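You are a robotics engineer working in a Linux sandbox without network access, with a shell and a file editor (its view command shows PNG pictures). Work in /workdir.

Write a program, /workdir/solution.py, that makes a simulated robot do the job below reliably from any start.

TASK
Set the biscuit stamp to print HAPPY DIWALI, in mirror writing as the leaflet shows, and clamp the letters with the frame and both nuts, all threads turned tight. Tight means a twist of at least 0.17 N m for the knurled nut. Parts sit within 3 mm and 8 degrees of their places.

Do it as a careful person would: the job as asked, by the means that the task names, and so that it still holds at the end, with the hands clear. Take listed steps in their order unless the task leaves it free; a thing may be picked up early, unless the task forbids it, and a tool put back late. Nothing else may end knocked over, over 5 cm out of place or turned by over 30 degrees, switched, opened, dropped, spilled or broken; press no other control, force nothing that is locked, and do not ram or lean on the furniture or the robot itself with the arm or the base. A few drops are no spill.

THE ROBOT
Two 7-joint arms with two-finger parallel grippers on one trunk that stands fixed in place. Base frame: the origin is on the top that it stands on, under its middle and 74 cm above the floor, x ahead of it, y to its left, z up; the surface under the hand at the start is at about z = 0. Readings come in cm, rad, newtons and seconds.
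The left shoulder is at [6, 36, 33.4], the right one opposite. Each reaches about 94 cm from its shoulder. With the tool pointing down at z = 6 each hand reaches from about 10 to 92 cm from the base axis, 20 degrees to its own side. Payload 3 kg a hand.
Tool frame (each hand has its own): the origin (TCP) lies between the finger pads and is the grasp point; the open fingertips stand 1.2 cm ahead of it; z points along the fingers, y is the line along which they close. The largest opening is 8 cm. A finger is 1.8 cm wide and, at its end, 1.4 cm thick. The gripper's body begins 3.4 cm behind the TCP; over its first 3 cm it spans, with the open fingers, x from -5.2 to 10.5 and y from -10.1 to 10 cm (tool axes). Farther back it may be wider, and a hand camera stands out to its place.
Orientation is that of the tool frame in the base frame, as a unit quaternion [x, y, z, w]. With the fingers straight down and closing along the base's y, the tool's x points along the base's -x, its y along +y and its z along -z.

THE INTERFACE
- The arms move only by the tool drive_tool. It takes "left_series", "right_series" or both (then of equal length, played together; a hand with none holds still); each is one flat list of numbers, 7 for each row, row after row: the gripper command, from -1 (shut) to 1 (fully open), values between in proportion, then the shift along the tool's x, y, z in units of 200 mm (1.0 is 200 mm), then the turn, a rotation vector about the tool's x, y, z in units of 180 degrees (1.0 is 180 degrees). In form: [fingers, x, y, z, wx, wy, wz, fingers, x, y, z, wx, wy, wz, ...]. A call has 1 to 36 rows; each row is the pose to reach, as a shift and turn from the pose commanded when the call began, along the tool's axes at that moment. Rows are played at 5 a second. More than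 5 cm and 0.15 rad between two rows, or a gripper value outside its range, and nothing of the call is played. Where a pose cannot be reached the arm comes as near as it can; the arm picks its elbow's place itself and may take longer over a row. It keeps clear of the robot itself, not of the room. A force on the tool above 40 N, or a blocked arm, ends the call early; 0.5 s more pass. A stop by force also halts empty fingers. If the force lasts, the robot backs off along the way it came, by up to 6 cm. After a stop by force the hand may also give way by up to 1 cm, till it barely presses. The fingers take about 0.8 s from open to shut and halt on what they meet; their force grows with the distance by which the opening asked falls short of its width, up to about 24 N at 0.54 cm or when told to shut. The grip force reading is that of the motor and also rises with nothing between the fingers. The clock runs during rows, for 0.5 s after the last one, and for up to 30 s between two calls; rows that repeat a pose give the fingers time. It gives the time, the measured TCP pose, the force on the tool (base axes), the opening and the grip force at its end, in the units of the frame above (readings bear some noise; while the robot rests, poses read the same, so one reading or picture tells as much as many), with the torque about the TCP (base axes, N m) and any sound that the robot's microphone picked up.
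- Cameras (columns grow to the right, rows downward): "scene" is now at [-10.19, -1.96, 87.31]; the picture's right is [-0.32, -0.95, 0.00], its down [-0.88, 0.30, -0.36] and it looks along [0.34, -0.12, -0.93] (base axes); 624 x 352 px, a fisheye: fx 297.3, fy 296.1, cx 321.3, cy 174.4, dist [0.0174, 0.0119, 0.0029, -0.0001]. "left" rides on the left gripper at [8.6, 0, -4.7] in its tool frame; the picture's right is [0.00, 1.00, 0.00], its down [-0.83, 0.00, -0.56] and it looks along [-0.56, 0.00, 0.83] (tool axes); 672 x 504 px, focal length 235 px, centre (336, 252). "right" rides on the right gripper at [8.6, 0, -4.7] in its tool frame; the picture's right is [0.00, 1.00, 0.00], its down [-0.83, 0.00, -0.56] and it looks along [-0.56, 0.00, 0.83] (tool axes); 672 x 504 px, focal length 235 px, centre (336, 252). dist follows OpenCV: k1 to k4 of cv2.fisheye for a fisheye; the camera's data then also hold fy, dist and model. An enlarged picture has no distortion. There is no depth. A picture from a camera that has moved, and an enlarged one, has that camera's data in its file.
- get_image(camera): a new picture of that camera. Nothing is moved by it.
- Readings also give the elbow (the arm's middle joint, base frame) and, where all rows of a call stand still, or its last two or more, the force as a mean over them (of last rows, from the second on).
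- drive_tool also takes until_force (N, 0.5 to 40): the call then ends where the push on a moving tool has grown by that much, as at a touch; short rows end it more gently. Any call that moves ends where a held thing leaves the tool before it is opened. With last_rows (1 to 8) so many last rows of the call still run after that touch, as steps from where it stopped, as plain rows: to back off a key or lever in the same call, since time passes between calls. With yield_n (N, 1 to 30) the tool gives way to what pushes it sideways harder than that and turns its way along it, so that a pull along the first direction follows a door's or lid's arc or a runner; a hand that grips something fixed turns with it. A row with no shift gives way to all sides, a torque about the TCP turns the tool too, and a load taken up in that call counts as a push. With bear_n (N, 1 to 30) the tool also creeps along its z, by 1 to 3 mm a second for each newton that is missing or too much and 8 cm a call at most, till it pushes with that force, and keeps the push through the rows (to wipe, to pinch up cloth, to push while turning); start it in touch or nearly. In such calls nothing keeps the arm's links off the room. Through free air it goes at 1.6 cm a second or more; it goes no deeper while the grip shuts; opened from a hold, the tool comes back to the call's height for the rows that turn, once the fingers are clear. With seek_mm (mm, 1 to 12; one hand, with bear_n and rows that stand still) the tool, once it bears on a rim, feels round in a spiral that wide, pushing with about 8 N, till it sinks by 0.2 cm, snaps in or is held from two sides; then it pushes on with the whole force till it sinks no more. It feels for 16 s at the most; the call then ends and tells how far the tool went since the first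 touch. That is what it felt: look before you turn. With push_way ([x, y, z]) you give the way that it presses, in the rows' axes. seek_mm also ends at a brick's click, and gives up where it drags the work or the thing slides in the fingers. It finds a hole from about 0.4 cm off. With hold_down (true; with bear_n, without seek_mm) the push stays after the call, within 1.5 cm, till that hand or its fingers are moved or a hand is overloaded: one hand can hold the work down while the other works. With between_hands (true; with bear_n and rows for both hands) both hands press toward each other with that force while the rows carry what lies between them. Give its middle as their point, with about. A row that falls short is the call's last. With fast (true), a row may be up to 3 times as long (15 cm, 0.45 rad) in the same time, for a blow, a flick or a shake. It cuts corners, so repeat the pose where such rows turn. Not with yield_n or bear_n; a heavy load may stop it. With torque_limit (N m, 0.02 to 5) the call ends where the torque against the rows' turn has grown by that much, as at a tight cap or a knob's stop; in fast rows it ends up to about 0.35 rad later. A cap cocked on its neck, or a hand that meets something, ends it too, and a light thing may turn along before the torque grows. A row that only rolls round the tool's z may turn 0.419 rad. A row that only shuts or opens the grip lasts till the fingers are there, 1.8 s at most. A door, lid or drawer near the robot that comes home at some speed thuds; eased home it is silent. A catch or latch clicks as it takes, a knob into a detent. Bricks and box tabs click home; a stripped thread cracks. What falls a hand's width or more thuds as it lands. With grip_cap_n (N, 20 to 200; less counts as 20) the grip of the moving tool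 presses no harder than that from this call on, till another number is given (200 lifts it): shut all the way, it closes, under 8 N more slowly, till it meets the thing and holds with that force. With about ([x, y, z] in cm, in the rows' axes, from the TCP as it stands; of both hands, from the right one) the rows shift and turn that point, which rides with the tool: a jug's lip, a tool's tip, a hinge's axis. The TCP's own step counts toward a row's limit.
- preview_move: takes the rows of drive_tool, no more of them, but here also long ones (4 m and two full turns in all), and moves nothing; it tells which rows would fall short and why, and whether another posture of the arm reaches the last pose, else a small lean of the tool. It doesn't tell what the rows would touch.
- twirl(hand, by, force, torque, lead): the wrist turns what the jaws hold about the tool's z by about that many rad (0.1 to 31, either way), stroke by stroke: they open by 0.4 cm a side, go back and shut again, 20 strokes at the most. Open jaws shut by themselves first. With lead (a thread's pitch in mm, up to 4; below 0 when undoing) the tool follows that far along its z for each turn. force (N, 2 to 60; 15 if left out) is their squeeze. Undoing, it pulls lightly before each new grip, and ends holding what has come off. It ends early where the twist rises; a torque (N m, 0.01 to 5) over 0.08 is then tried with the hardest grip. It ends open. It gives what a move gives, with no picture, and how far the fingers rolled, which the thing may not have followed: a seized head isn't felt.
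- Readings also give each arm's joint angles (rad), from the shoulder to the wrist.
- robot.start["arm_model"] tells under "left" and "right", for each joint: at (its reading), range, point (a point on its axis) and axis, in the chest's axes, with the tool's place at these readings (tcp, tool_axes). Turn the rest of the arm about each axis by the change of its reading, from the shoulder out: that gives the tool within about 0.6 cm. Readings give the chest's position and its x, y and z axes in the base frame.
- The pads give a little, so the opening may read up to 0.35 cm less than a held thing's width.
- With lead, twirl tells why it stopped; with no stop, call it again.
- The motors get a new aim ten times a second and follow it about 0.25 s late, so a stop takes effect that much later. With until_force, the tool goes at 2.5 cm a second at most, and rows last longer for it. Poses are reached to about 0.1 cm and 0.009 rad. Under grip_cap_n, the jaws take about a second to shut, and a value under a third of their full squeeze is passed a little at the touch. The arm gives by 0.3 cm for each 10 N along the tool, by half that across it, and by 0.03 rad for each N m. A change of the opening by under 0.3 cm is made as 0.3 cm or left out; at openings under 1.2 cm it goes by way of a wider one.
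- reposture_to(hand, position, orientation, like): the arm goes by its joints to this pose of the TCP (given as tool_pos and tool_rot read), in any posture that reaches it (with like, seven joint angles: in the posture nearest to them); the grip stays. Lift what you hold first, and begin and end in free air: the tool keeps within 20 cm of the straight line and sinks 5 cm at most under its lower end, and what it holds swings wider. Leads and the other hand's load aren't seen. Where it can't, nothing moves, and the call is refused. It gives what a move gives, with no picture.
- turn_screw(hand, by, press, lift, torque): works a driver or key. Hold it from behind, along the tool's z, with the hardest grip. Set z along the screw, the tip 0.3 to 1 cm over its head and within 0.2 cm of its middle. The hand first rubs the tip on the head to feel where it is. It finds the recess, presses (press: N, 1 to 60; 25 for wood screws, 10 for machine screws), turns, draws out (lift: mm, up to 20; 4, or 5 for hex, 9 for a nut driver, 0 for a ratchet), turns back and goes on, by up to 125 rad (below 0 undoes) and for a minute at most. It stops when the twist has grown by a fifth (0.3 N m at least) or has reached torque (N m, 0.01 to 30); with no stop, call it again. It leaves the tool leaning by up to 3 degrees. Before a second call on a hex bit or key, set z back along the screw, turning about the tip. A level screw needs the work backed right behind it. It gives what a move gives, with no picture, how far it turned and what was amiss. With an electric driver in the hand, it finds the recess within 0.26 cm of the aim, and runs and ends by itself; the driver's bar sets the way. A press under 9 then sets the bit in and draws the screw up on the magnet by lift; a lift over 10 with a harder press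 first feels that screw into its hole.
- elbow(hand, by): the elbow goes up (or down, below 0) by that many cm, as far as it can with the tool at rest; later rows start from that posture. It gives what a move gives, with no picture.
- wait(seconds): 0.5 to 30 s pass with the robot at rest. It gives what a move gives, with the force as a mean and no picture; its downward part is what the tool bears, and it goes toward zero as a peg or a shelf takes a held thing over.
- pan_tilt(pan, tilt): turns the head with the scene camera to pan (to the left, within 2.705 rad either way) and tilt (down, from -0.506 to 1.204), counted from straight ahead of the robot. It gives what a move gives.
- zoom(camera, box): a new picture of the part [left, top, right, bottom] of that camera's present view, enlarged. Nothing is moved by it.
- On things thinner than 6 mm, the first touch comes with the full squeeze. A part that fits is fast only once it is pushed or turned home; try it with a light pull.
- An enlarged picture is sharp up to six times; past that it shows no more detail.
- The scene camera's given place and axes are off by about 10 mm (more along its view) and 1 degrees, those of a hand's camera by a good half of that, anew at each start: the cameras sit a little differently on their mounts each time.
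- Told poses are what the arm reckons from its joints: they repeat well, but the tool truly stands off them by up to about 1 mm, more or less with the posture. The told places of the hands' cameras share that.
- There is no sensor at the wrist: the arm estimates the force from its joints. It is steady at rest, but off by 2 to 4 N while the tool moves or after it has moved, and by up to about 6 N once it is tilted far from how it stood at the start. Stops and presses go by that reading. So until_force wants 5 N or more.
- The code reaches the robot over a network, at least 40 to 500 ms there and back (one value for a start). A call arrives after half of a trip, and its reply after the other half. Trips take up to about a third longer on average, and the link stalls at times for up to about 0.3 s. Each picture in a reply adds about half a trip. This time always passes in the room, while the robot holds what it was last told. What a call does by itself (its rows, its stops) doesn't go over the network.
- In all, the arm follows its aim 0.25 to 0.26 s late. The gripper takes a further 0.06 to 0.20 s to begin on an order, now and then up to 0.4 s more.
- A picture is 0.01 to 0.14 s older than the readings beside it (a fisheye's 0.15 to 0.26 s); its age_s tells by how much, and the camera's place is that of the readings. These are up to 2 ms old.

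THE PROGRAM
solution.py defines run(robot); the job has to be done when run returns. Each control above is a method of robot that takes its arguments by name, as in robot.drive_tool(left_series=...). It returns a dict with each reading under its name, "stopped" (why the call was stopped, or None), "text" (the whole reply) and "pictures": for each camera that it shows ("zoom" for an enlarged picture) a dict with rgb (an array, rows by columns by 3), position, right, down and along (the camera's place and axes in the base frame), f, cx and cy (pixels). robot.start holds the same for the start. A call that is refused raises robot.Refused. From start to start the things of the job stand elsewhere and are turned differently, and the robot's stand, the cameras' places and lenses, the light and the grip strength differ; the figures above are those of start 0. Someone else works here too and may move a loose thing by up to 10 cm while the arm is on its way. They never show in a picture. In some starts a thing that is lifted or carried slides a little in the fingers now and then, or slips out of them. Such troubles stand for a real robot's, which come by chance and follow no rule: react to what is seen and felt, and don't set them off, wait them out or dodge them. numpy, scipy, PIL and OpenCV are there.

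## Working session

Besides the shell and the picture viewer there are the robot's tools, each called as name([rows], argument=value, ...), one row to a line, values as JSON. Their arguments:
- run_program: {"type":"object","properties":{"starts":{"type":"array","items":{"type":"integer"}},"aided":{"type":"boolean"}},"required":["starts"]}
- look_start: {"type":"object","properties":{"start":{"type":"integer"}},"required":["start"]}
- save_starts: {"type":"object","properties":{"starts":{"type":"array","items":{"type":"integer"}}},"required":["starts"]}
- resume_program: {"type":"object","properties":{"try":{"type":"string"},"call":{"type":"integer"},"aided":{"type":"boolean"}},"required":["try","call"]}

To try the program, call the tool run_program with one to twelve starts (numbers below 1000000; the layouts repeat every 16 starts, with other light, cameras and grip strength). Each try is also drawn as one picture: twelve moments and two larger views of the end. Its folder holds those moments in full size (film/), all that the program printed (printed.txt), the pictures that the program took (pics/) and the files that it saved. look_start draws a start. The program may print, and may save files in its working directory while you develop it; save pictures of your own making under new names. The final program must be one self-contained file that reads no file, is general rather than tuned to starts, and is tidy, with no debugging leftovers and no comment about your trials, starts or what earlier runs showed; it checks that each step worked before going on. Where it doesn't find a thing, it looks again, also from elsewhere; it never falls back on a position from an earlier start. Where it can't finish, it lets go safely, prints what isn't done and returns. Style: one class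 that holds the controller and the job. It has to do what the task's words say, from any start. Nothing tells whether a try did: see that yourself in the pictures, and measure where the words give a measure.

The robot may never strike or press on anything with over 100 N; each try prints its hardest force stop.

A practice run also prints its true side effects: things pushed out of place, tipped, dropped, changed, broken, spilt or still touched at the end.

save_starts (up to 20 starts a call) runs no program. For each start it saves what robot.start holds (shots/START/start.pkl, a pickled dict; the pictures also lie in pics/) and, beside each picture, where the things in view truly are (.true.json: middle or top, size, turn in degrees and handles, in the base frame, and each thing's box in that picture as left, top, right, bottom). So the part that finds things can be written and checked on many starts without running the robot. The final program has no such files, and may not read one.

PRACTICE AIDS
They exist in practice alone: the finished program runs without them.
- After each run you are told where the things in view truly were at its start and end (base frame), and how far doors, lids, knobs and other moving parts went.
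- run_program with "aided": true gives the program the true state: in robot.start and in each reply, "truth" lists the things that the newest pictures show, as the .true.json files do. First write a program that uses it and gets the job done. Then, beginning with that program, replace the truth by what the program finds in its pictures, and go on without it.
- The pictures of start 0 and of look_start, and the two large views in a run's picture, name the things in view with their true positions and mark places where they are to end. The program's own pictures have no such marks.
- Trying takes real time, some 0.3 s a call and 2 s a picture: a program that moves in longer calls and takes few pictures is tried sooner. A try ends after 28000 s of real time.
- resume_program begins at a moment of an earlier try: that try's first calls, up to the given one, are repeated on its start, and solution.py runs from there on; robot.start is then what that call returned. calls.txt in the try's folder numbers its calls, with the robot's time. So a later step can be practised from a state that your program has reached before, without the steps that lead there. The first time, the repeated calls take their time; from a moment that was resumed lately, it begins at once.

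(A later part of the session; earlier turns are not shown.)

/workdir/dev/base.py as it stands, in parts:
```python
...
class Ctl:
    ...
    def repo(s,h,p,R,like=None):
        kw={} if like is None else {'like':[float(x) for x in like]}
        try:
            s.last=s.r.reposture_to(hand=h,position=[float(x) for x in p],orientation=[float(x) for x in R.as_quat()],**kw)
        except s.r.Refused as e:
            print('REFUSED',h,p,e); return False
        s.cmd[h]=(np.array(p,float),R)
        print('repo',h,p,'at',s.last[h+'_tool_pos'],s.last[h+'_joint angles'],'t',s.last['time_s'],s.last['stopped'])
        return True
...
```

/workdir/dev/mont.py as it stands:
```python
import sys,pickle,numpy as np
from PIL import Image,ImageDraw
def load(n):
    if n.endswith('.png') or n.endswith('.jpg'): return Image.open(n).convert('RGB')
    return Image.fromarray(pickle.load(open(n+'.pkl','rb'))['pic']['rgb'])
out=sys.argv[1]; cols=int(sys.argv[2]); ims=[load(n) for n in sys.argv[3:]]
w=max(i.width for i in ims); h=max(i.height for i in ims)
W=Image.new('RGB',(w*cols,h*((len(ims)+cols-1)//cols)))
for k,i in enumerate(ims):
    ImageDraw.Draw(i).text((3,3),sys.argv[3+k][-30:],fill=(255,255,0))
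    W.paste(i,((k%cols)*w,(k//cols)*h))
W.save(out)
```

run_program(starts=[8,9,10,11,12,13,14,15], aided=true)

```text
start 8: the program ran to its end; ended at 48 s after 31 calls; force stops 0; side effects: none; picture: runs/007_start8/film.png
truly, at the start (base frame, cm): stamp block middle [38.7, -3.0, 1.9], turned -96.0 degrees; letter h tile middle [38.2, 23.6, 1.6], turned -88.0 degrees; letter a tile middle [30.8, 16.5, 1.6], turned -100.0 degrees; letter p tile middle [27.1, -3.8, 1.2], turned 163.0 degrees; letter p tile middle [22.8, 11.5, 1.2], turned -5.0 degrees; letter d tile middle [57.7, 23.1, 1.2], turned -61.0 degrees; letter i tile middle [48.4, -9.5, 1.2], turned 83.0 degrees; letter w tile middle [30.7, -29.1, 1.6], turned -34.0 degrees; letter a tile middle [38.4, 18.4, 1.6], turned -88.0 degrees; letter l tile middle [41.7, -23.1, 1.6], turned 77.0 degrees; letter i tile middle [21.0, 2.4, 1.2], turned -8.0 degrees; teal frame middle [36.0, -44.2, 1.4], turned -169.0 degrees; knurled nut middle [43.3, -37.1, 0.9], turned -52.0 degrees; knurled nut middle [26.0, -13.0, 0.5], turned 92.0 degrees; letter e tile middle [44.4, 23.8, 1.6], turned -88.0 degrees; stamp leaflet middle [62.3, -5.1, 13.3], turned -89.0 degrees
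truly, at the end (base frame, cm): stamp block middle [38.7, -3.0, 1.9], turned -96.0 degrees; letter a tile middle [30.8, 16.5, 1.6], turned -100.0 degrees; letter p tile middle [27.1, -3.8, 1.2], turned 163.0 degrees; letter p tile middle [22.8, 11.5, 1.2], turned -5.0 degrees; letter y tile middle [36.0, -26.6, 1.6], turned -90.0 degrees; letter d tile middle [57.7, 23.1, 1.2], turned -61.0 degrees; letter i tile middle [48.4, -9.5, 1.2], turned 83.0 degrees; letter w tile middle [30.7, -29.1, 1.6], turned -34.0 degrees; letter a tile middle [38.4, 18.4, 1.6], turned -88.0 degrees; letter l tile middle [41.7, -23.1, 1.6], turned 77.0 degrees; letter i tile middle [21.0, 2.4, 1.2], turned -8.0 degrees; teal frame middle [36.0, -44.2, 1.4], turned -169.0 degrees; knurled nut middle [43.3, -37.1, 0.9], turned -52.0 degrees; knurled nut middle [26.0, -13.0, 0.5], turned 92.0 degrees; letter t tile middle [36.0, -31.0, 1.6], turned -90.0 degrees; letter e tile middle [44.4, 23.8, 1.6], turned -88.0 degrees

start 9: the program ran to its end; ended at 49 s after 31 calls; force stops 0; side effects: none; picture: runs/007_start9/film.png
truly, at the start (base frame, cm): stamp block middle [31.8, 0.2, 1.9], turned -90.0 degrees; letter h tile middle [33.8, 27.9, 1.6], turned -90.0 degrees; letter p tile middle [38.2, 36.9, 1.2], turned -161.0 degrees; letter y tile middle [31.0, -21.6, 1.6], turned -90.0 degrees; letter i tile middle [40.7, -8.6, 1.2], turned -47.0 degrees; letter w tile middle [17.6, -34.3, 1.2], turned 146.0 degrees; letter a tile middle [33.8, 22.7, 1.6], turned -90.0 degrees; letter l tile middle [41.2, 7.8, 1.2], turned -121.0 degrees; letter i tile middle [50.5, 27.3, 1.2], turned -105.0 degrees; teal frame middle [17.3, -20.8, 1.5], turned 110.0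 degrees; knurled nut middle [21.3, -12.2, 0.5], turned -117.0 degrees; knurled nut middle [16.4, -39.0, 0.5], turned -166.0 degrees; stamp leaflet middle [56.3, 0.1, 13.3], turned -89.0 degrees; frame tray middle [33.8, -23.8, 0.8], turned -90.0 degrees; letter e tile middle [40.0, 27.9, 1.6], turned -90.0 degrees; letter t tile middle [31.0, -26.0, 1.6], turned -90.0 degrees
truly, at the end (base frame, cm): stamp block middle [31.8, 0.2, 1.9], turned -90.0 degrees; letter h tile middle [33.8, 27.9, 1.6], turned -90.0 degrees; letter a tile middle [21.3, 10.1, 1.2], turned 152.0 degrees; letter p tile middle [28.1, 15.7, 1.6], turned -7.0 degrees; letter p tile middle [38.2, 36.9, 1.2], turned -161.0 degrees; letter y tile middle [31.0, -21.6, 1.6], turned -90.0 degrees; letter d tile middle [22.2, 5.1, 1.2], turned -129.0 degrees; letter i tile middle [40.7, -8.6, 1.2], turned -47.0 degrees; letter w tile middle [17.6, -34.3, 1.2], turned 146.0 degrees; letter a tile middle [33.8, 22.7, 1.6], turned -90.0 degrees; letter l tile middle [41.2, 7.8, 1.2], turned -121.0 degrees; letter i tile middle [50.5, 27.3, 1.2], turned -105.0 degrees; teal frame middle [17.3, -20.8, 1.5], turned 110.0 degrees; knurled nut middle [21.3, -12.2, 0.5], turned -117.0 degrees; letter e tile middle [40.0, 27.9, 1.6], turned -90.0 degrees; letter t tile middle [31.0, -26.0, 1.6], turned -90.0 degrees

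start 10: the program ran to its end; ended at 43 s after 31 calls; force stops 0; side effects: none; picture: runs/007_start10/film.png
truly, at the start (base frame, cm): stamp block middle [36.8, 5.2, 1.9], turned -90.0 degrees; letter h tile middle [38.9, 33.9, 1.6], turned -89.0 degrees; letter a tile middle [33.6, 32.6, 1.6], turned 124.0 degrees; letter p tile middle [46.3, 11.3, 1.2], turned -135.0 degrees; letter p tile middle [15.3, 10.5, 1.2], turned -53.0 degrees; letter y tile middle [36.0, -16.6, 1.6], turned -90.0 degrees; letter d tile middle [22.1, 15.1, 1.2], turned 99.0 degrees; letter i tile middle [25.6, 43.8, 1.2], turned -84.0 degrees; letter w tile middle [14.8, 1.4, 1.2], turned 159.0 degrees; letter a tile middle [39.0, 28.7, 1.6], turned -89.0 degrees; letter l tile middle [26.8, 10.6, 1.2], turned 47.0 degrees; letter i tile middle [12.3, 25.1, 1.2], turned -30.0 degrees; teal frame middle [33.6, -29.1, 2.1], turned -6.0 degrees; knurled nut middle [42.7, -18.8, 0.9], turned 172.0 degrees; knurled nut middle [46.6, 2.1, 0.5], turned -56.0 degrees; stamp leaflet middle [62.7, 4.5, 13.3], turned -89.0 degrees
truly, at the end (base frame, cm): stamp block middle [36.8, 5.2, 1.9], turned -90.0 degrees; letter h tile middle [38.9, 33.9, 1.6], turned -89.0 degrees; letter a tile middle [33.6, 32.6, 1.6], turned 124.0 degrees; letter p tile middle [46.3, 11.3, 1.2], turned -135.0 degrees; letter y tile middle [36.0, -16.6, 1.6], turned -90.0 degrees; letter d tile middle [22.1, 15.1, 1.2], turned 99.0 degrees; letter i tile middle [25.6, 43.8, 1.2], turned -84.0 degrees; letter w tile middle [14.8, 1.4, 1.2], turned 159.0 degrees; letter a tile middle [39.0, 28.7, 1.6], turned -89.0 degrees; letter l tile middle [26.8, 10.6, 1.2], turned 47.0 degrees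; letter i tile middle [12.3, 25.1, 1.2], turned -30.0 degrees; teal frame middle [33.6, -29.1, 2.1], turned -6.0 degrees; knurled nut middle [42.7, -18.8, 0.9], turned 172.0 degrees; knurled nut middle [46.6, 2.1, 0.5], turned -56.0 degrees; letter t tile middle [36.0, -21.0, 1.6], turned -90.0 degrees; frame tray middle [38.8, -18.8, 0.8], turned -90.0 degrees

start 11: the program ran to its end; ended at 45 s after 31 calls; force stops 0; side effects: none; picture: runs/007_start11/film.png
truly, at the start (base frame, cm): stamp block middle [36.8, -4.8, 1.9], turned -90.0 degrees; letter a tile middle [46.9, 27.1, 1.6], turned -5.0 degrees; letter p tile middle [23.0, 8.0, 1.2], turned -157.0 degrees; letter p tile middle [40.5, 21.8, 1.6], turned -124.0 degrees; letter y tile middle [36.0, -26.6, 1.6], turned -90.0 degrees; letter d tile middle [29.5, -13.4, 1.2], turned -13.0 degrees; letter w tile middle [48.4, -10.9, 1.2], turned -112.0 degrees; letter a tile middle [38.8, 17.7, 1.6], turned 0.0 degrees; letter l tile middle [23.6, -41.1, 1.2], turned 171.0 degrees; teal frame middle [48.5, -39.0, 2.1], turned -179.0 degrees; knurled nut middle [26.8, -4.4, 0.5], turned 17.0 degrees; knurled nut middle [36.9, -38.0, 0.9], turned 117.0 degrees; letter t tile middle [36.0, -31.0, 1.6], turned -90.0 degrees; frame tray middle [38.8, -28.8, 0.8], turned -90.0 degrees; stamp leaflet middle [62.5, -5.9, 13.3], turned -92.0 degrees; letter tray middle [38.8, 17.7, 0.7], turned 0.0 degrees
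truly, at the end (base frame, cm): stamp block middle [36.8, -4.8, 1.9], turned -90.0 degrees; letter h tile middle [33.6, 17.7, 1.6], turned 0.0 degrees; letter a tile middle [46.9, 27.1, 1.6], turned -5.0 degrees; letter p tile middle [23.0, 8.0, 1.2], turned -157.0 degrees; letter p tile middle [40.5, 21.8, 1.6], turned -124.0 degrees; letter y tile middle [36.0, -26.6, 1.6], turned -90.0 degrees; letter d tile middle [29.5, -13.4, 1.2], turned -13.0 degrees; letter i tile middle [21.5, 24.1, 1.2], turned -2.0 degrees; letter w tile middle [48.4, -10.9, 1.2], turned -112.0 degrees; letter a tile middle [38.8, 17.7, 1.6], turned 0.0 degrees; letter l tile middle [23.6, -41.1, 1.2], turned 171.0 degrees; teal frame middle [48.5, -39.0, 2.1], turned -179.0 degrees; knurled nut middle [26.8, -4.4, 0.5], turned 17.0 degrees; knurled nut middle [36.9, -38.0, 0.9], turned 117.0 degrees; letter t tile middle [36.0, -31.0, 1.6], turned -90.0 degrees; frame tray middle [38.8, -28.8, 0.8], turned -90.0 degrees

start 12: the program ran to its end; ended at 41 s after 31 calls; force stops 0; side effects: none; picture: runs/007_start12/film.png
truly, at the start (base frame, cm): stamp block middle [37.9, -2.1, 1.9], turned -90.0 degrees; letter h tile middle [38.8, 22.9, 1.6], turned -90.0 degrees; letter a tile middle [55.3, 27.2, 1.2], turned 115.0 degrees; letter p tile middle [46.7, 18.4, 1.6], turned 24.0 degrees; letter p tile middle [16.4, 4.1, 1.2], turned -4.0 degrees; letter d tile middle [33.4, 31.9, 1.2], turned 146.0 degrees; letter i tile middle [60.9, 20.7, 1.2], turned -97.0 degrees; letter w tile middle [43.8, -14.8, 1.2], turned 124.0 degrees; letter l tile middle [59.3, -30.6, 1.2], turned 16.0 degrees; teal frame middle [23.5, -22.0, 1.6], turned 110.0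 degrees; knurled nut middle [23.5, 3.8, 0.5], turned -61.0 degrees; stamp leaflet middle [62.0, -5.8, 13.3], turned -88.0 degrees; letter e tile middle [45.0, 22.9, 1.6], turned -90.0 degrees; napkin middle [31.5, 44.3, 2.0], its own corners [[32.4, 45.7, 0.1], [21.8, 38.7, 0.3], [21.5, 48.3, 0.8], [31.9, 41.8, 5.4]], 19% lying open; letter tray middle [38.8, 17.7, 0.7], turned -90.0 degrees; frame tray middle [38.8, -28.8, 0.8], turned -90.0 degrees
truly, at the end (base frame, cm): stamp block middle [37.9, -2.1, 1.9], turned -90.0 degrees; letter a tile middle [55.3, 27.2, 1.2], turned 115.0 degrees; letter p tile middle [46.7, 18.4, 1.6], turned 24.0 degrees; letter p tile middle [16.4, 4.1, 1.2], turned -4.0 degrees; letter y tile middle [36.0, -26.6, 1.6], turned -90.0 degrees; letter i tile middle [60.9, 20.7, 1.2], turned -97.0 degrees; letter w tile middle [43.8, -14.8, 1.2], turned 124.0 degrees; letter a tile middle [38.8, 17.7, 1.6], turned -90.0 degrees; letter l tile middle [59.3, -30.6, 1.2], turned 16.0 degrees; teal frame middle [23.5, -22.0, 1.6], turned 110.0 degrees; knurled nut middle [23.5, 3.8, 0.5], turned -61.0 degrees; knurled nut middle [23.4, -30.3, 0.5], turned 112.0 degrees; letter t tile middle [36.0, -31.0, 1.6], turned -90.0 degrees; letter e tile middle [45.0, 22.9, 1.6], turned -90.0 degrees; frame tray middle [38.8, -28.8, 0.8], turned -90.0 degrees; napkin middle [31.5, 44.3, 2.0], its own corners [[32.4, 45.7, 0.1], [21.8, 38.7, 0.3], [21.5, 48.3, 0.8], [31.9, 41.8, 5.4]], 19% lying open

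start 13: the program ran to its end; ended at 44 s after 31 calls; force stops 0; side effects: none; picture: runs/007_start13/film.png
truly, at the start (base frame, cm): stamp block middle [31.8, 0.2, 1.9], turned -90.0 degrees; letter h tile middle [34.6, 29.3, 1.6], turned -90.0 degrees; letter p tile middle [13.1, 13.1, 1.2], turned 11.0 degrees; letter d tile middle [43.9, 19.0, 1.6], turned -98.0 degrees; letter i tile middle [16.9, 10.4, 1.2], turned -143.0 degrees; letter w tile middle [20.1, -23.9, 0.8], turned -2.0 degrees; letter a tile middle [34.6, 24.1, 1.6], turned -90.0 degrees; letter l tile middle [16.8, -29.8, 1.2], turned -70.0 degrees; letter i tile middle [42.1, 9.5, 1.2], turned 80.0 degrees; teal frame middle [39.8, -23.8, 2.3], turned -90.0 degrees; knurled nut middle [24.7, -14.7, 0.9], turned 159.0 degrees; letter e tile middle [40.8, 29.3, 1.6], turned -90.0 degrees; letter tray middle [34.6, 24.1, 0.7], turned -90.0 degrees; stamp leaflet middle [57.4, 1.9, 13.3], turned -90.0 degrees; napkin middle [26.5, 49.3, 2.0], its own corners [[27.4, 50.7, 0.1], [16.8, 43.7, 0.3], [16.5, 53.3, 0.8], [26.9, 46.8, 5.4]], 19% lying open; frame tray middle [33.8, -23.8, 0.8], turned -90.0 degrees
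truly, at the end (base frame, cm): stamp block middle [31.8, 0.2, 1.9], turned -90.0 degrees; letter h tile middle [34.6, 29.3, 1.6], turned -90.0 degrees; letter a tile middle [22.9, -7.5, 1.2], turned -163.0 degrees; letter p tile middle [21.4, 2.1, 1.2], turned 152.0 degrees; letter p tile middle [13.1, 13.1, 1.2], turned 11.0 degrees; letter y tile middle [31.0, -21.6, 1.6], turned -90.0 degrees; letter d tile middle [43.9, 19.0, 1.6], turned -98.0 degrees; letter i tile middle [16.9, 10.4, 1.2], turned -143.0 degrees; letter w tile middle [20.1, -23.9, 0.8], turned -2.0 degrees; letter a tile middle [34.6, 24.1, 1.6], turned -90.0 degrees; letter l tile middle [16.8, -29.8, 1.2], turned -70.0 degrees; letter i tile middle [42.1, 9.5, 1.2], turned 80.0 degrees; teal frame middle [39.8, -23.8, 2.3], turned -90.0 degrees; knurled nut middle [24.7, -14.7, 0.9], turned 159.0 degrees; knurled nut middle [34.0, -32.4, 0.9], turned -175.0 degrees; frame tray middle [33.8, -23.8, 0.8], turned -90.0 degrees

start 14: the program ran to its end; ended at 44 s after 31 calls; force stops 0; side effects: none; picture: runs/007_start14/film.png
truly, at the start (base frame, cm): stamp block middle [31.8, -4.8, 1.9], turned -90.0 degrees; letter h tile middle [34.1, 23.0, 1.6], turned -90.0 degrees; letter a tile middle [27.0, 30.5, 1.2], turned -106.0 degrees; letter p tile middle [44.0, -2.0, 1.2], turned 141.0 degrees; letter p tile middle [21.6, -1.8, 1.2], turned 56.0 degrees; letter y tile middle [31.0, -26.6, 1.6], turned -90.0 degrees; letter d tile middle [14.9, 4.9, 1.2], turned 69.0 degrees; letter i tile middle [13.1, 8.7, 1.2], turned -100.0 degrees; letter w tile middle [15.0, -18.9, 1.2], turned -65.0 degrees; letter a tile middle [34.1, 17.8, 1.6], turned -90.0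 degrees; letter l tile middle [25.0, -28.5, 1.6], turned 160.0 degrees; letter i tile middle [15.6, 29.4, 1.2], turned 172.0 degrees; teal frame middle [41.2, -40.1, 2.0], turned 178.0 degrees; knurled nut middle [38.7, -36.7, 0.9], turned -171.0 degrees; knurled nut middle [22.8, -13.3, 0.5], turned 110.0 degrees; stamp leaflet middle [57.2, -6.3, 13.3], turned -91.0 degrees
truly, at the end (base frame, cm): stamp block middle [31.8, -4.8, 1.9], turned -90.0 degrees; letter h tile middle [34.1, 23.0, 1.6], turned -90.0 degrees; letter a tile middle [27.0, 30.5, 1.2], turned -106.0 degrees; letter p tile middle [44.0, -2.0, 1.2], turned 141.0 degrees; letter p tile middle [21.6, -1.8, 1.2], turned 56.0 degrees; letter y tile middle [31.0, -26.6, 1.6], turned -90.0 degrees; letter d tile middle [14.9, 4.9, 1.2], turned 69.0 degrees; letter i tile middle [13.1, 8.7, 1.2], turned -100.0 degrees; letter w tile middle [15.0, -18.9, 1.2], turned -65.0 degrees; letter a tile middle [34.1, 17.8, 1.6], turned -90.0 degrees; letter l tile middle [25.0, -28.5, 1.6], turned 160.0 degrees; letter i tile middle [15.6, 29.4, 1.2], turned 172.0 degrees; teal frame middle [41.2, -40.1, 2.0], turned 178.0 degrees; knurled nut middle [38.7, -36.7, 0.9], turned -171.0 degrees; knurled nut middle [22.8, -13.3, 0.5], turned 110.0 degrees; letter t tile middle [31.0, -31.0, 1.6], turned -90.0 degrees

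start 15: the program ran to its end; ended at 41 s after 31 calls; force stops 0; side effects: none; picture: runs/007_start15/film.png
truly, at the start (base frame, cm): stamp block middle [37.4, 6.7, 1.9], turned -92.0 degrees; letter h tile middle [38.5, 33.8, 1.6], turned -90.0 degrees; letter a tile middle [30.4, 23.9, 1.6], turned 145.0 degrees; letter p tile middle [14.9, 10.4, 1.2], turned -103.0 degrees; letter p tile middle [26.7, 8.1, 1.2], turned -160.0 degrees; letter d tile middle [20.1, 2.1, 1.2], turned -24.0 degrees; letter i tile middle [54.6, 36.3, 1.2], turned 50.0 degrees; letter w tile middle [16.3, -2.3, 1.2], turned -10.0 degrees; letter a tile middle [38.5, 28.6, 1.6], turned -90.0 degrees; letter l tile middle [20.3, 10.0, 1.2], turned -56.0 degrees; letter i tile middle [47.7, 12.5, 1.2], turned 150.0 degrees; teal frame middle [51.7, -24.0, 1.9], turned -174.0 degrees; knurled nut middle [28.0, -3.8, 0.5], turned 24.0 degrees; knurled nut middle [38.4, -10.2, 0.9], turned 74.0 degrees; letter e tile middle [44.7, 33.8, 1.6], turned -90.0 degrees; letter tray middle [38.5, 28.6, 0.7], turned -90.0 degrees
truly, at the end (base frame, cm): stamp block middle [37.4, 6.7, 1.9], turned -92.0 degrees; letter h tile middle [38.5, 33.8, 1.6], turned -90.0 degrees; letter a tile middle [30.4, 23.9, 1.6], turned 145.0 degrees; letter p tile middle [14.9, 10.4, 1.2], turned -103.0 degrees; letter p tile middle [26.7, 8.1, 1.2], turned -160.0 degrees; letter y tile middle [36.0, -16.6, 1.6], turned -90.0 degrees; letter d tile middle [20.1, 2.1, 1.2], turned -24.0 degrees; letter i tile middle [54.6, 36.3, 1.2], turned 50.0 degrees; letter w tile middle [16.3, -2.3, 1.2], turned -10.0 degrees; letter a tile middle [38.5, 28.6, 1.6], turned -90.0 degrees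; letter i tile middle [47.7, 12.5, 1.2], turned 150.0 degrees; teal frame middle [51.7, -24.0, 1.9], turned -174.0 degrees; knurled nut middle [28.0, -3.8, 0.5], turned 24.0 degrees; knurled nut middle [38.4, -10.2, 0.9], turned 74.0 degrees; letter t tile middle [36.0, -21.0, 1.6], turned -90.0 degrees; frame tray middle [38.8, -18.8, 0.8], turned -90.0 degrees
```

```bash
cd /workdir; mkdir -p data; for s in 0 1 2 3 4 5 6 7; do ln -sfn ../runs/006_start$s data/$s; done; for s in 8 9 10 11 12 13 14 15; do ln -sfn ../runs/007_start$s data/$s; done; cat > dev/ortho.py <<'E'
import pickle,numpy as np,cv2,sys
def proj(p,P):
    v=P-p['position']; z=v@p['along']
    return p['cx']+p['f']*(v@p['right'])/z,p['cy']+p['f']*(v@p['down'])/z
def ortho(s,S=9,z=0):
    X,Y=np.meshgrid(np.arange(66,2,-1/S),np.arange(54,-54,-1/S),indexing='ij'); P=np.stack([X,Y,0*X+z],-1)
    out=np.zeros(X.shape+(3,),np.uint8); best=np.zeros(X.shape)
    for i in range(2):
        for j in range(4):
            p=pickle.load(open(f'/workdir/data/{s}/s{i}{j}.pkl','rb'))['pic']
            u,v=proj(p,P); h,w=p['rgb'].shape[:2]
            m=np.minimum(np.minimum(u,w-1-u),np.minimum(v,h-1-v))
            im=cv2.remap(cv2.GaussianBlur(p['rgb'],(0,0),0.7),u.astype('f4'),v.astype('f4'),cv2.INTER_LINEAR)
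            k=m>best; out[k]=im[k]; best[k]=m[k]
    cv2.putText(out,str(s),(5,25),0,0.9,(255,255,0),2)
    return out
if __name__=='__main__':
    for k in range(4):
        ims=[ortho(s) for s in range(4*k,4*k+4)]
        cv2.imwrite(f'/tmp/o{k}.png',np.vstack([np.hstack(ims[:2]),np.hstack(ims[2:])])[...,::-1])
E
python3 dev/ortho.py
```

```text
(no output)
```

View /tmp/o0.png

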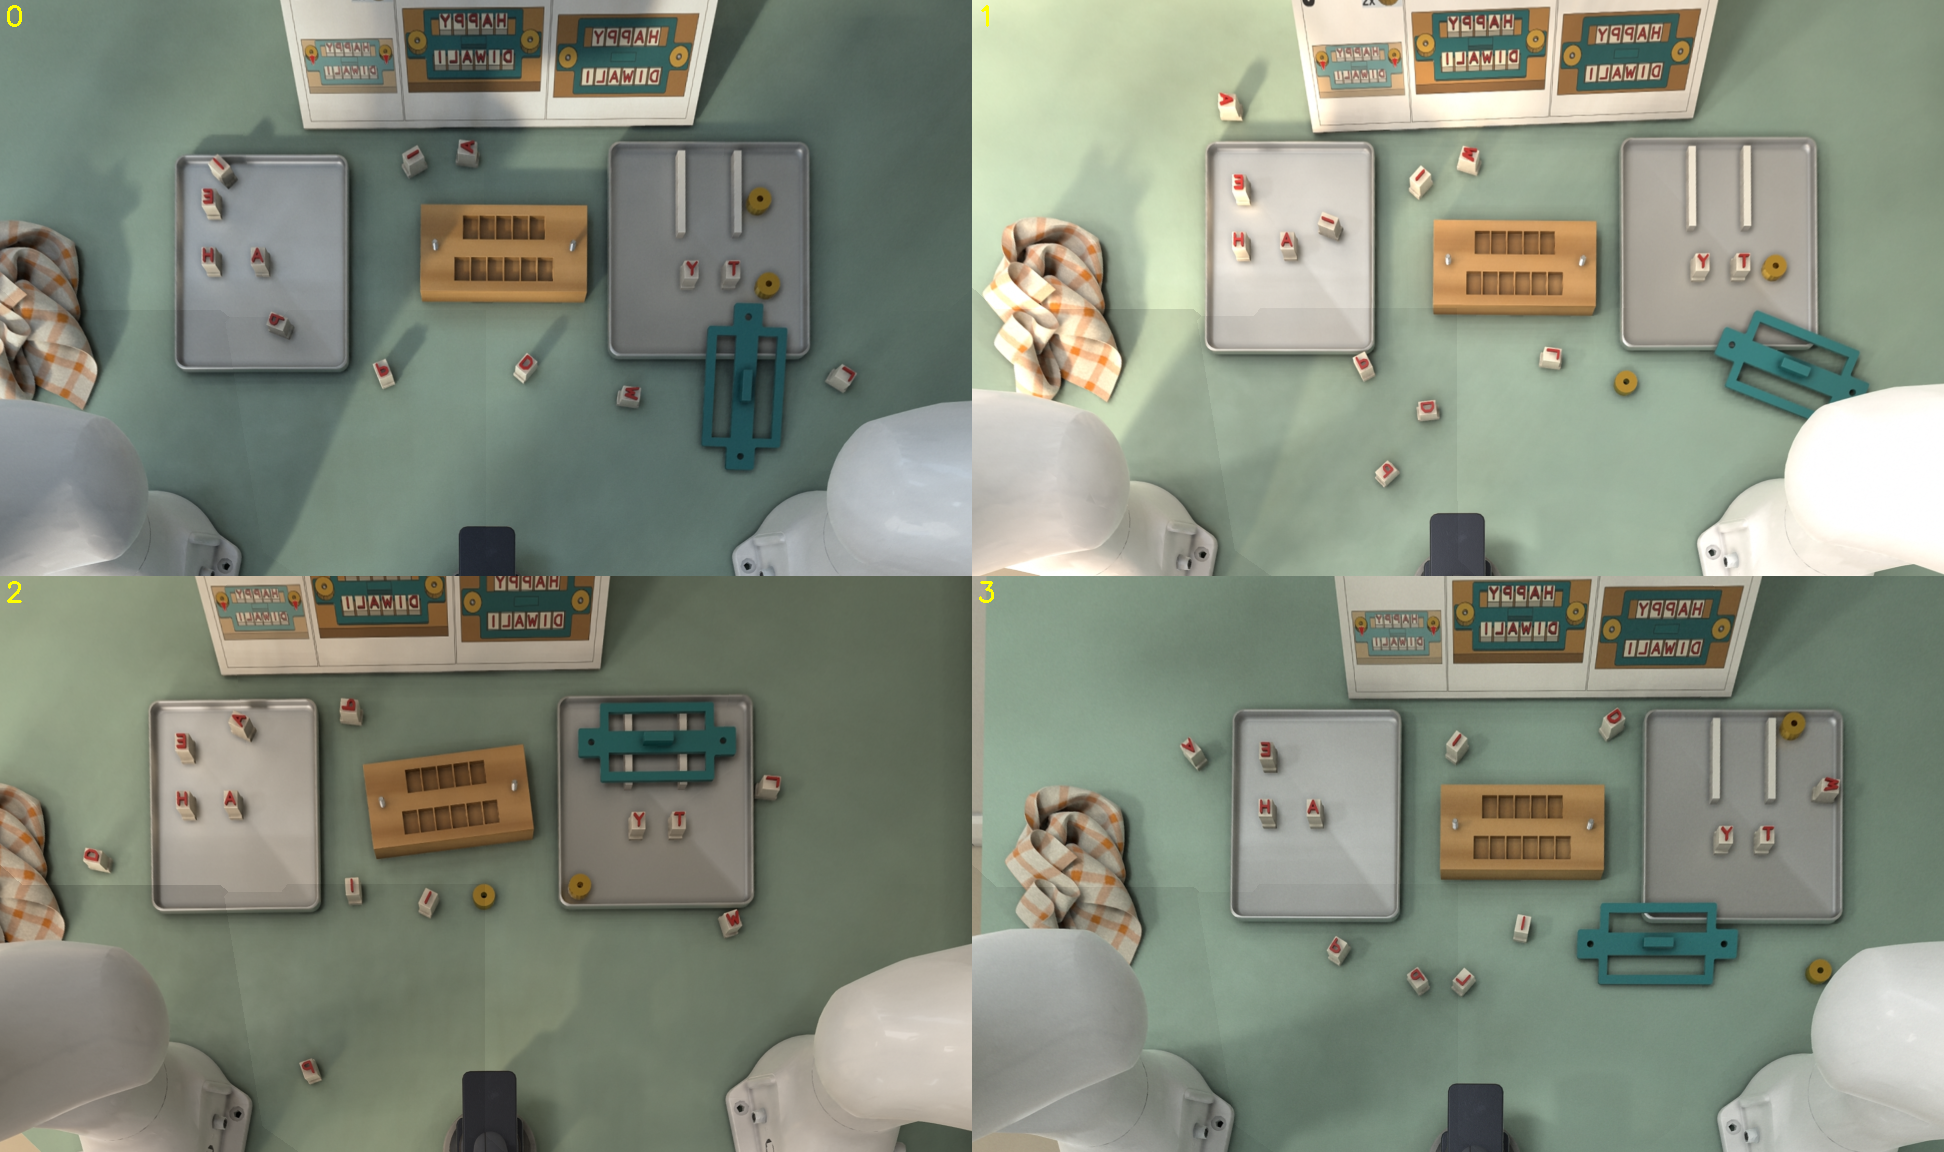

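View /tmp/o1.png

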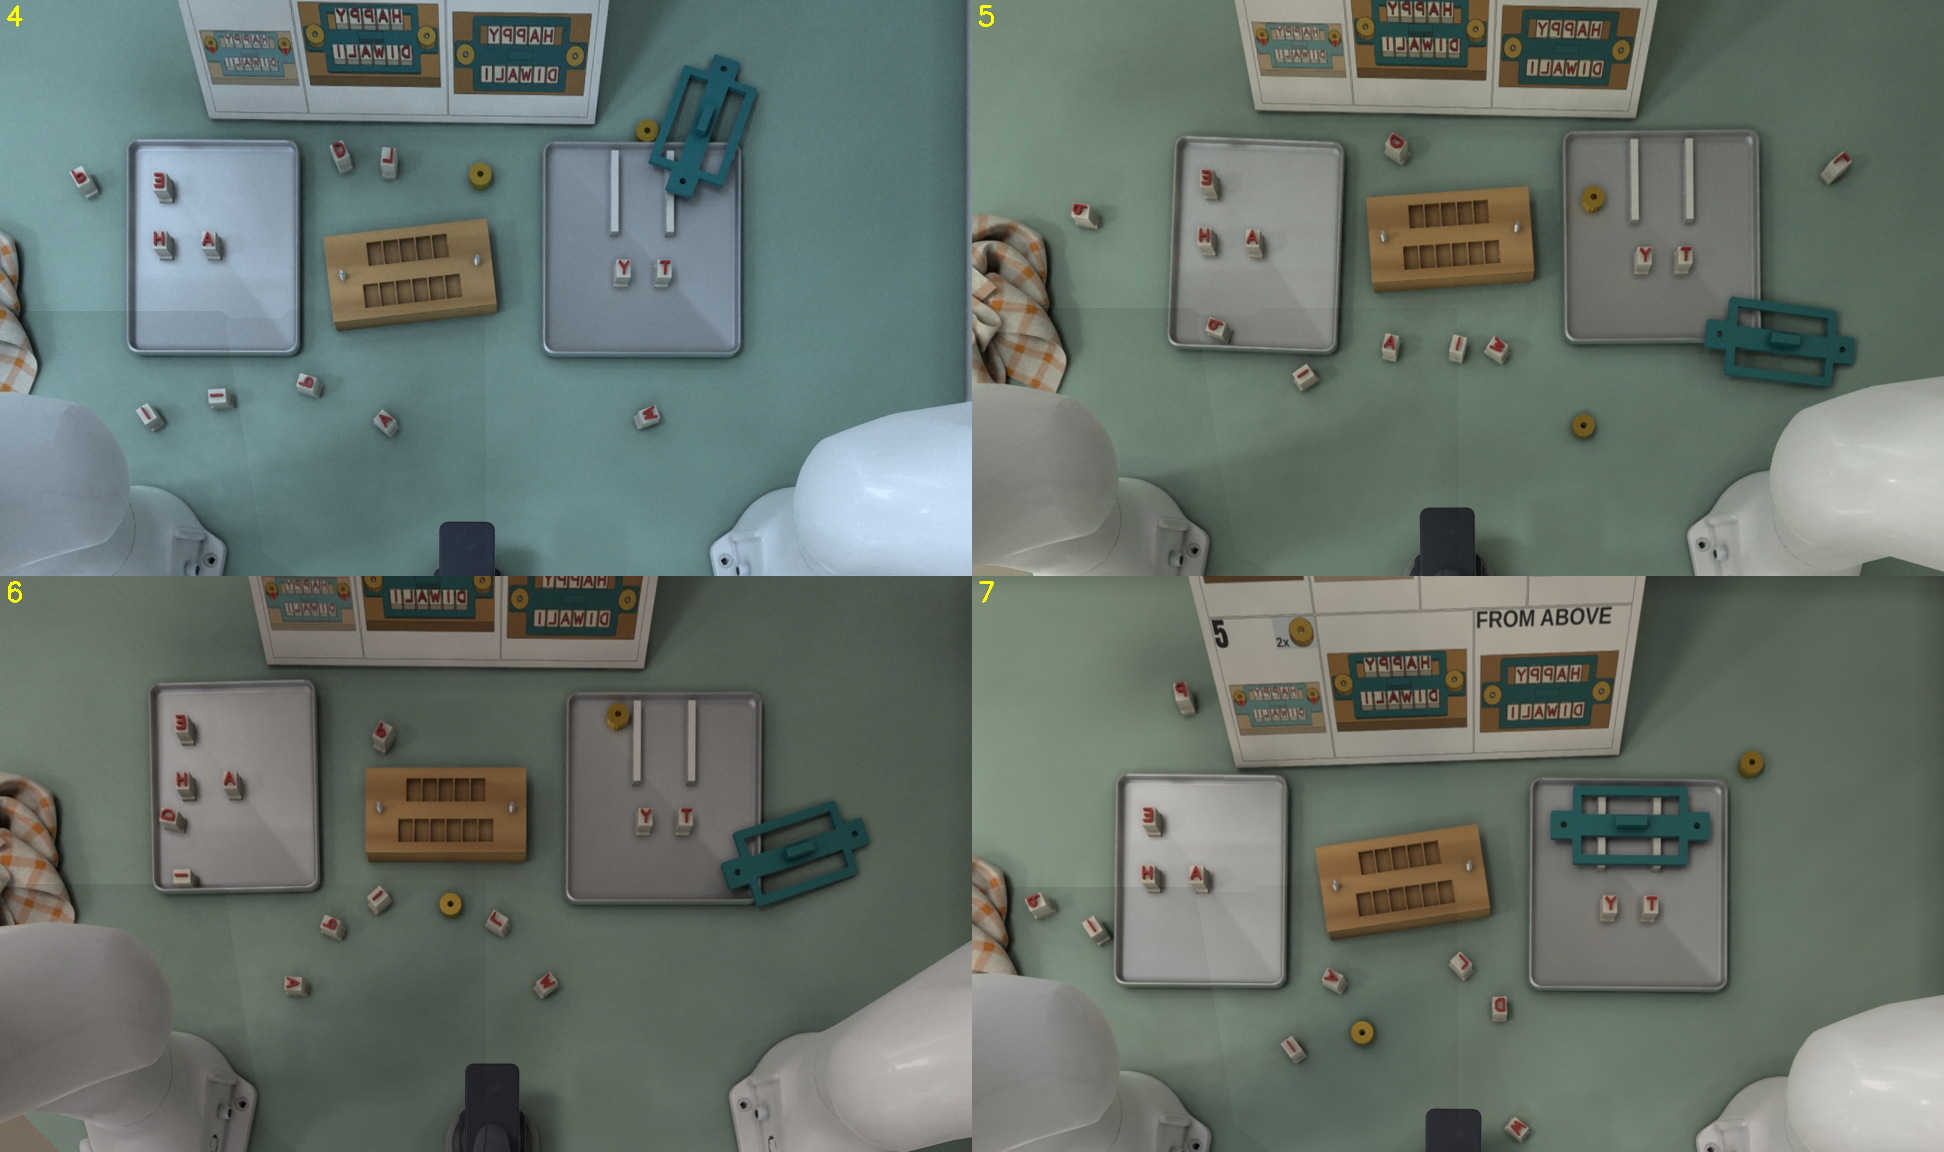

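View /tmp/o2.png

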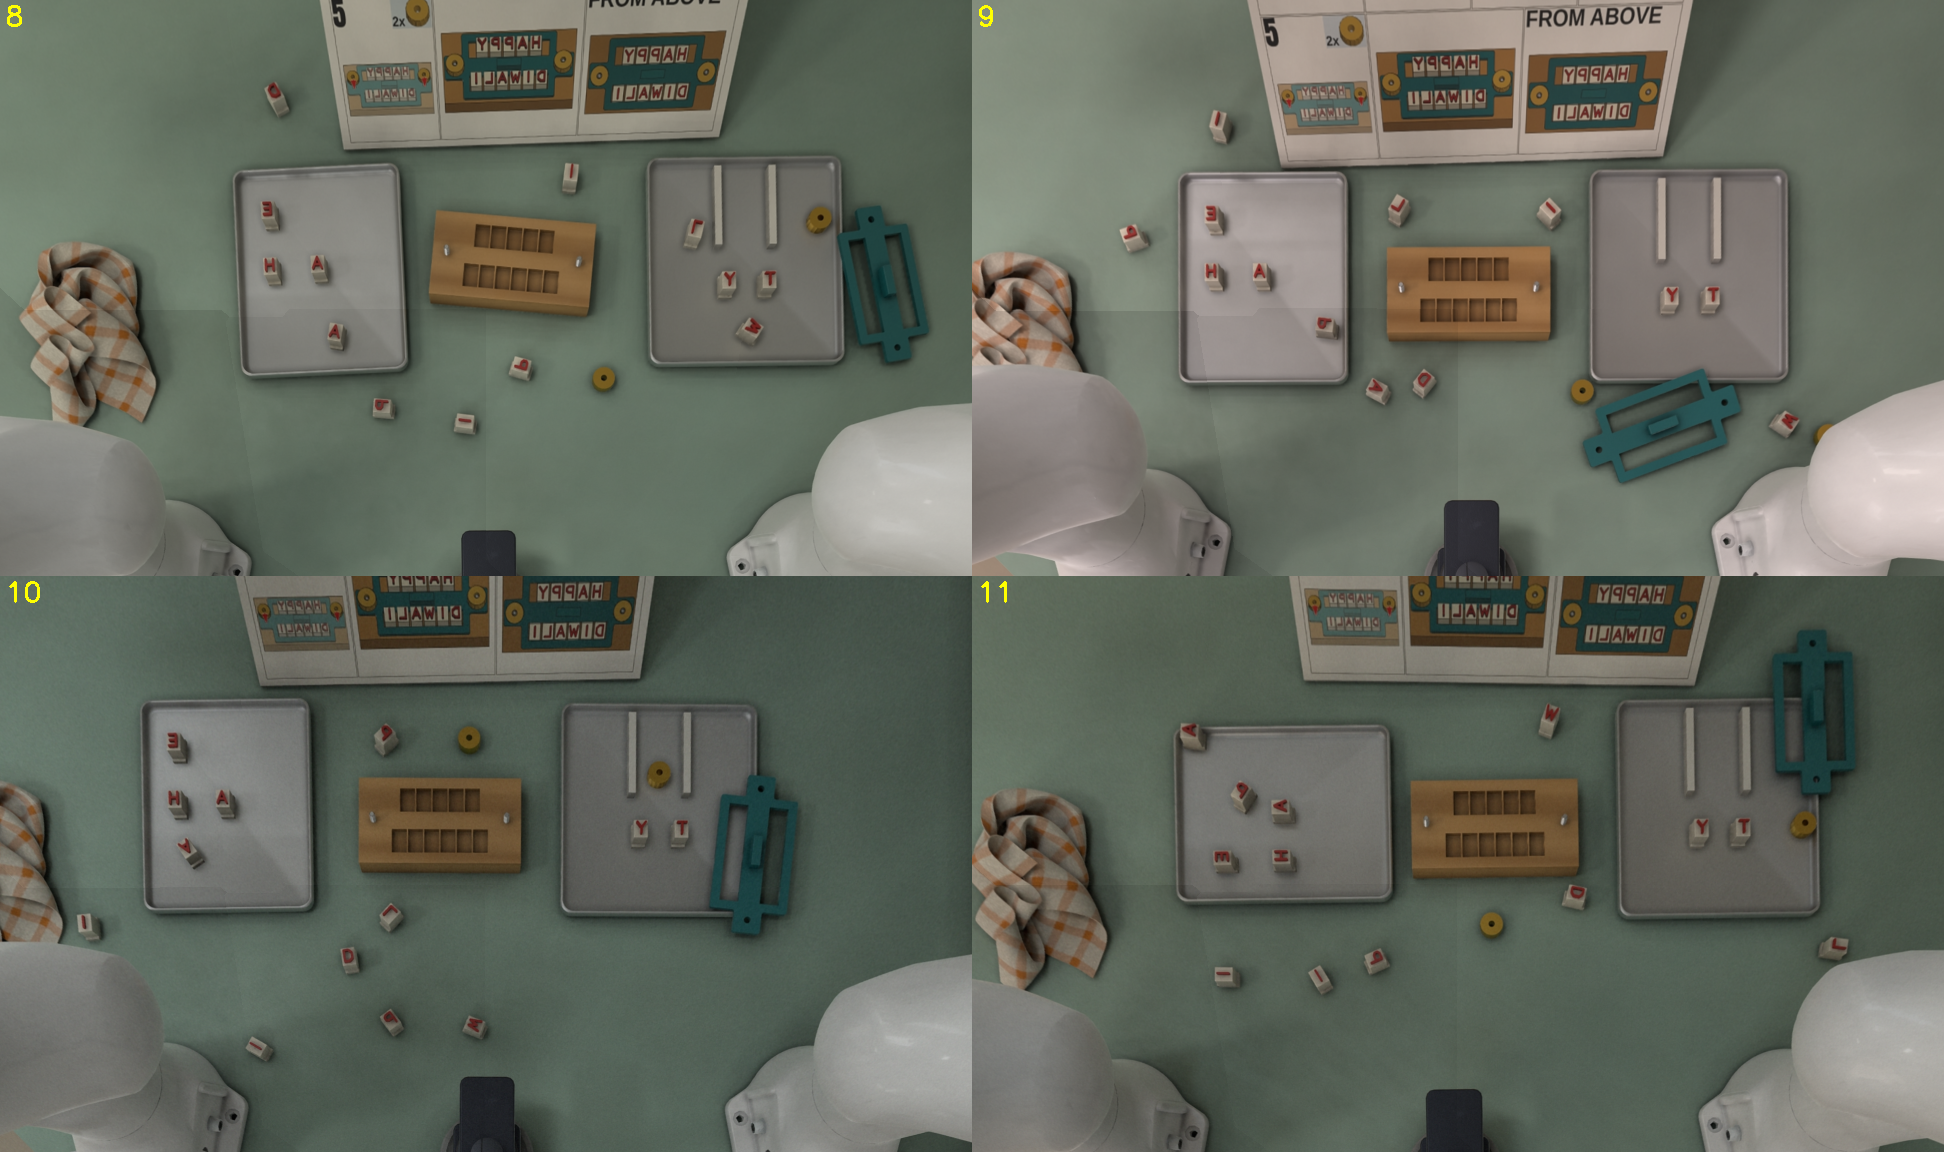

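View /tmp/o3.png

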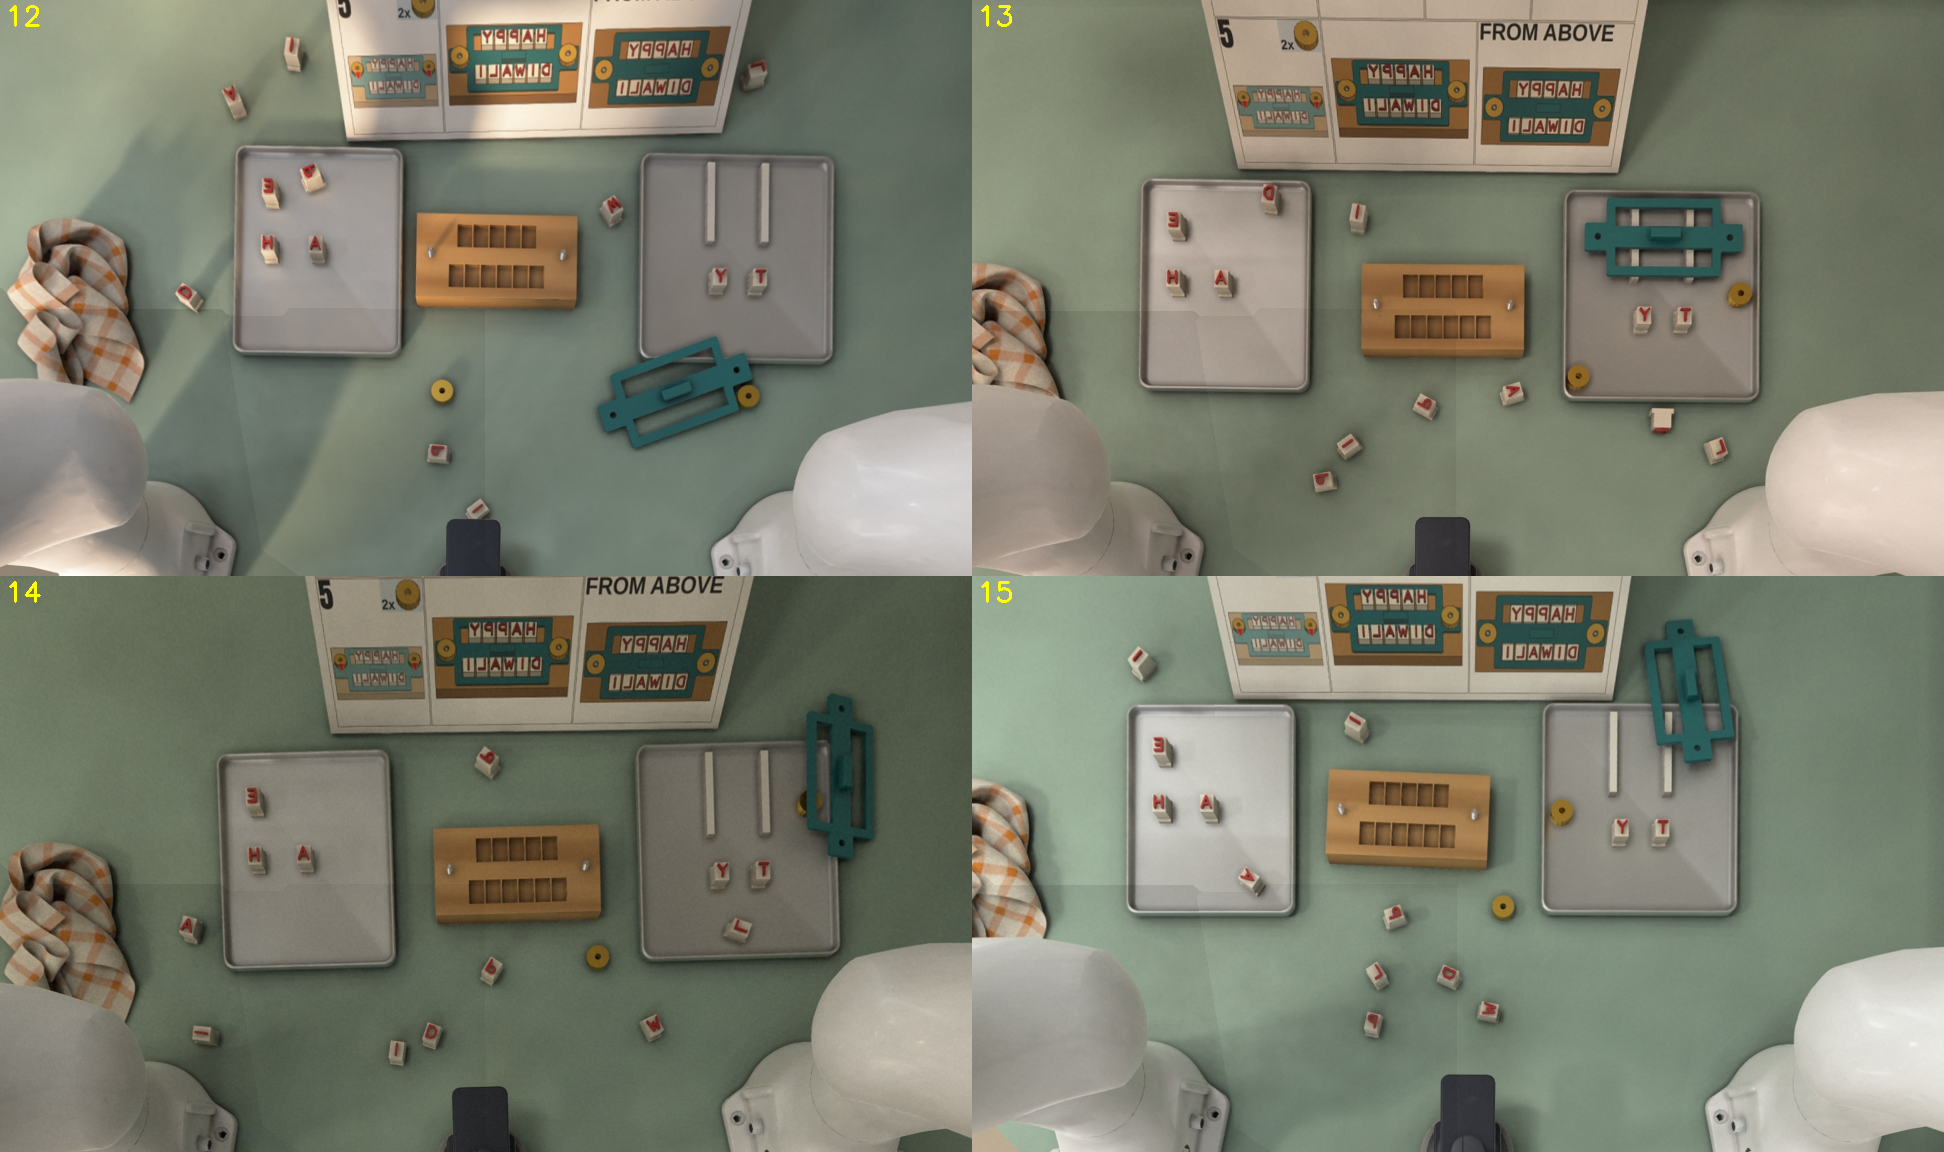

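```bash
cd /workdir
python3 - <<'E'
import pickle,numpy as np,cv2,sys
sys.path.insert(0,'dev')
from ortho import *
# chroma scatter relative to table
out=[]
for s in [0,1,4,10,12,13]:
    im=ortho(s,S=14).astype(np.float32); im=cv2.GaussianBlur(im,(0,0),0.8)
    ok=im.min(2)>3
    L=np.log(im+6); a=L[...,0]-L[...,1]; b=L[...,2]-L[...,1]
    a0,b0=np.median(a[ok]),np.median(b[ok]); print(s,a0,b0)
    H,_,_=np.histogram2d((b-b0)[ok],(a-a0)[ok],bins=[280,280],range=[[-1.9,0.9],[-1.2,1.6]])
    H=np.clip(np.log1p(H)*50,0,255).astype(np.uint8)
    H=cv2.cvtColor(cv2.resize(H,None,fx=2,fy=2,interpolation=0),8)
    for v in np.arange(-1.5,1.6,.5):
        cv2.line(H,(int((v+1.2)*200),0),(int((v+1.2)*200),560),(0,90,0) if v else (0,0,200)); cv2.line(H,(0,int((v+1.9)*200)),(560,int((v+1.9)*200)),(0,90,0) if v else (0,0,200))
    out.append(H)
cv2.imwrite('/tmp/a.png',np.vstack([np.hstack(out[:3]),np.hstack(out[3:])]))
E
```

```text
0 -0.13808775 -0.06612873
1 -0.06484842 -0.124581814
4 -0.24363756 0.009737968
10 -0.13939905 -0.10317469
12 -0.054155827 -0.10013437
13 -0.045366287 -0.15945387
```

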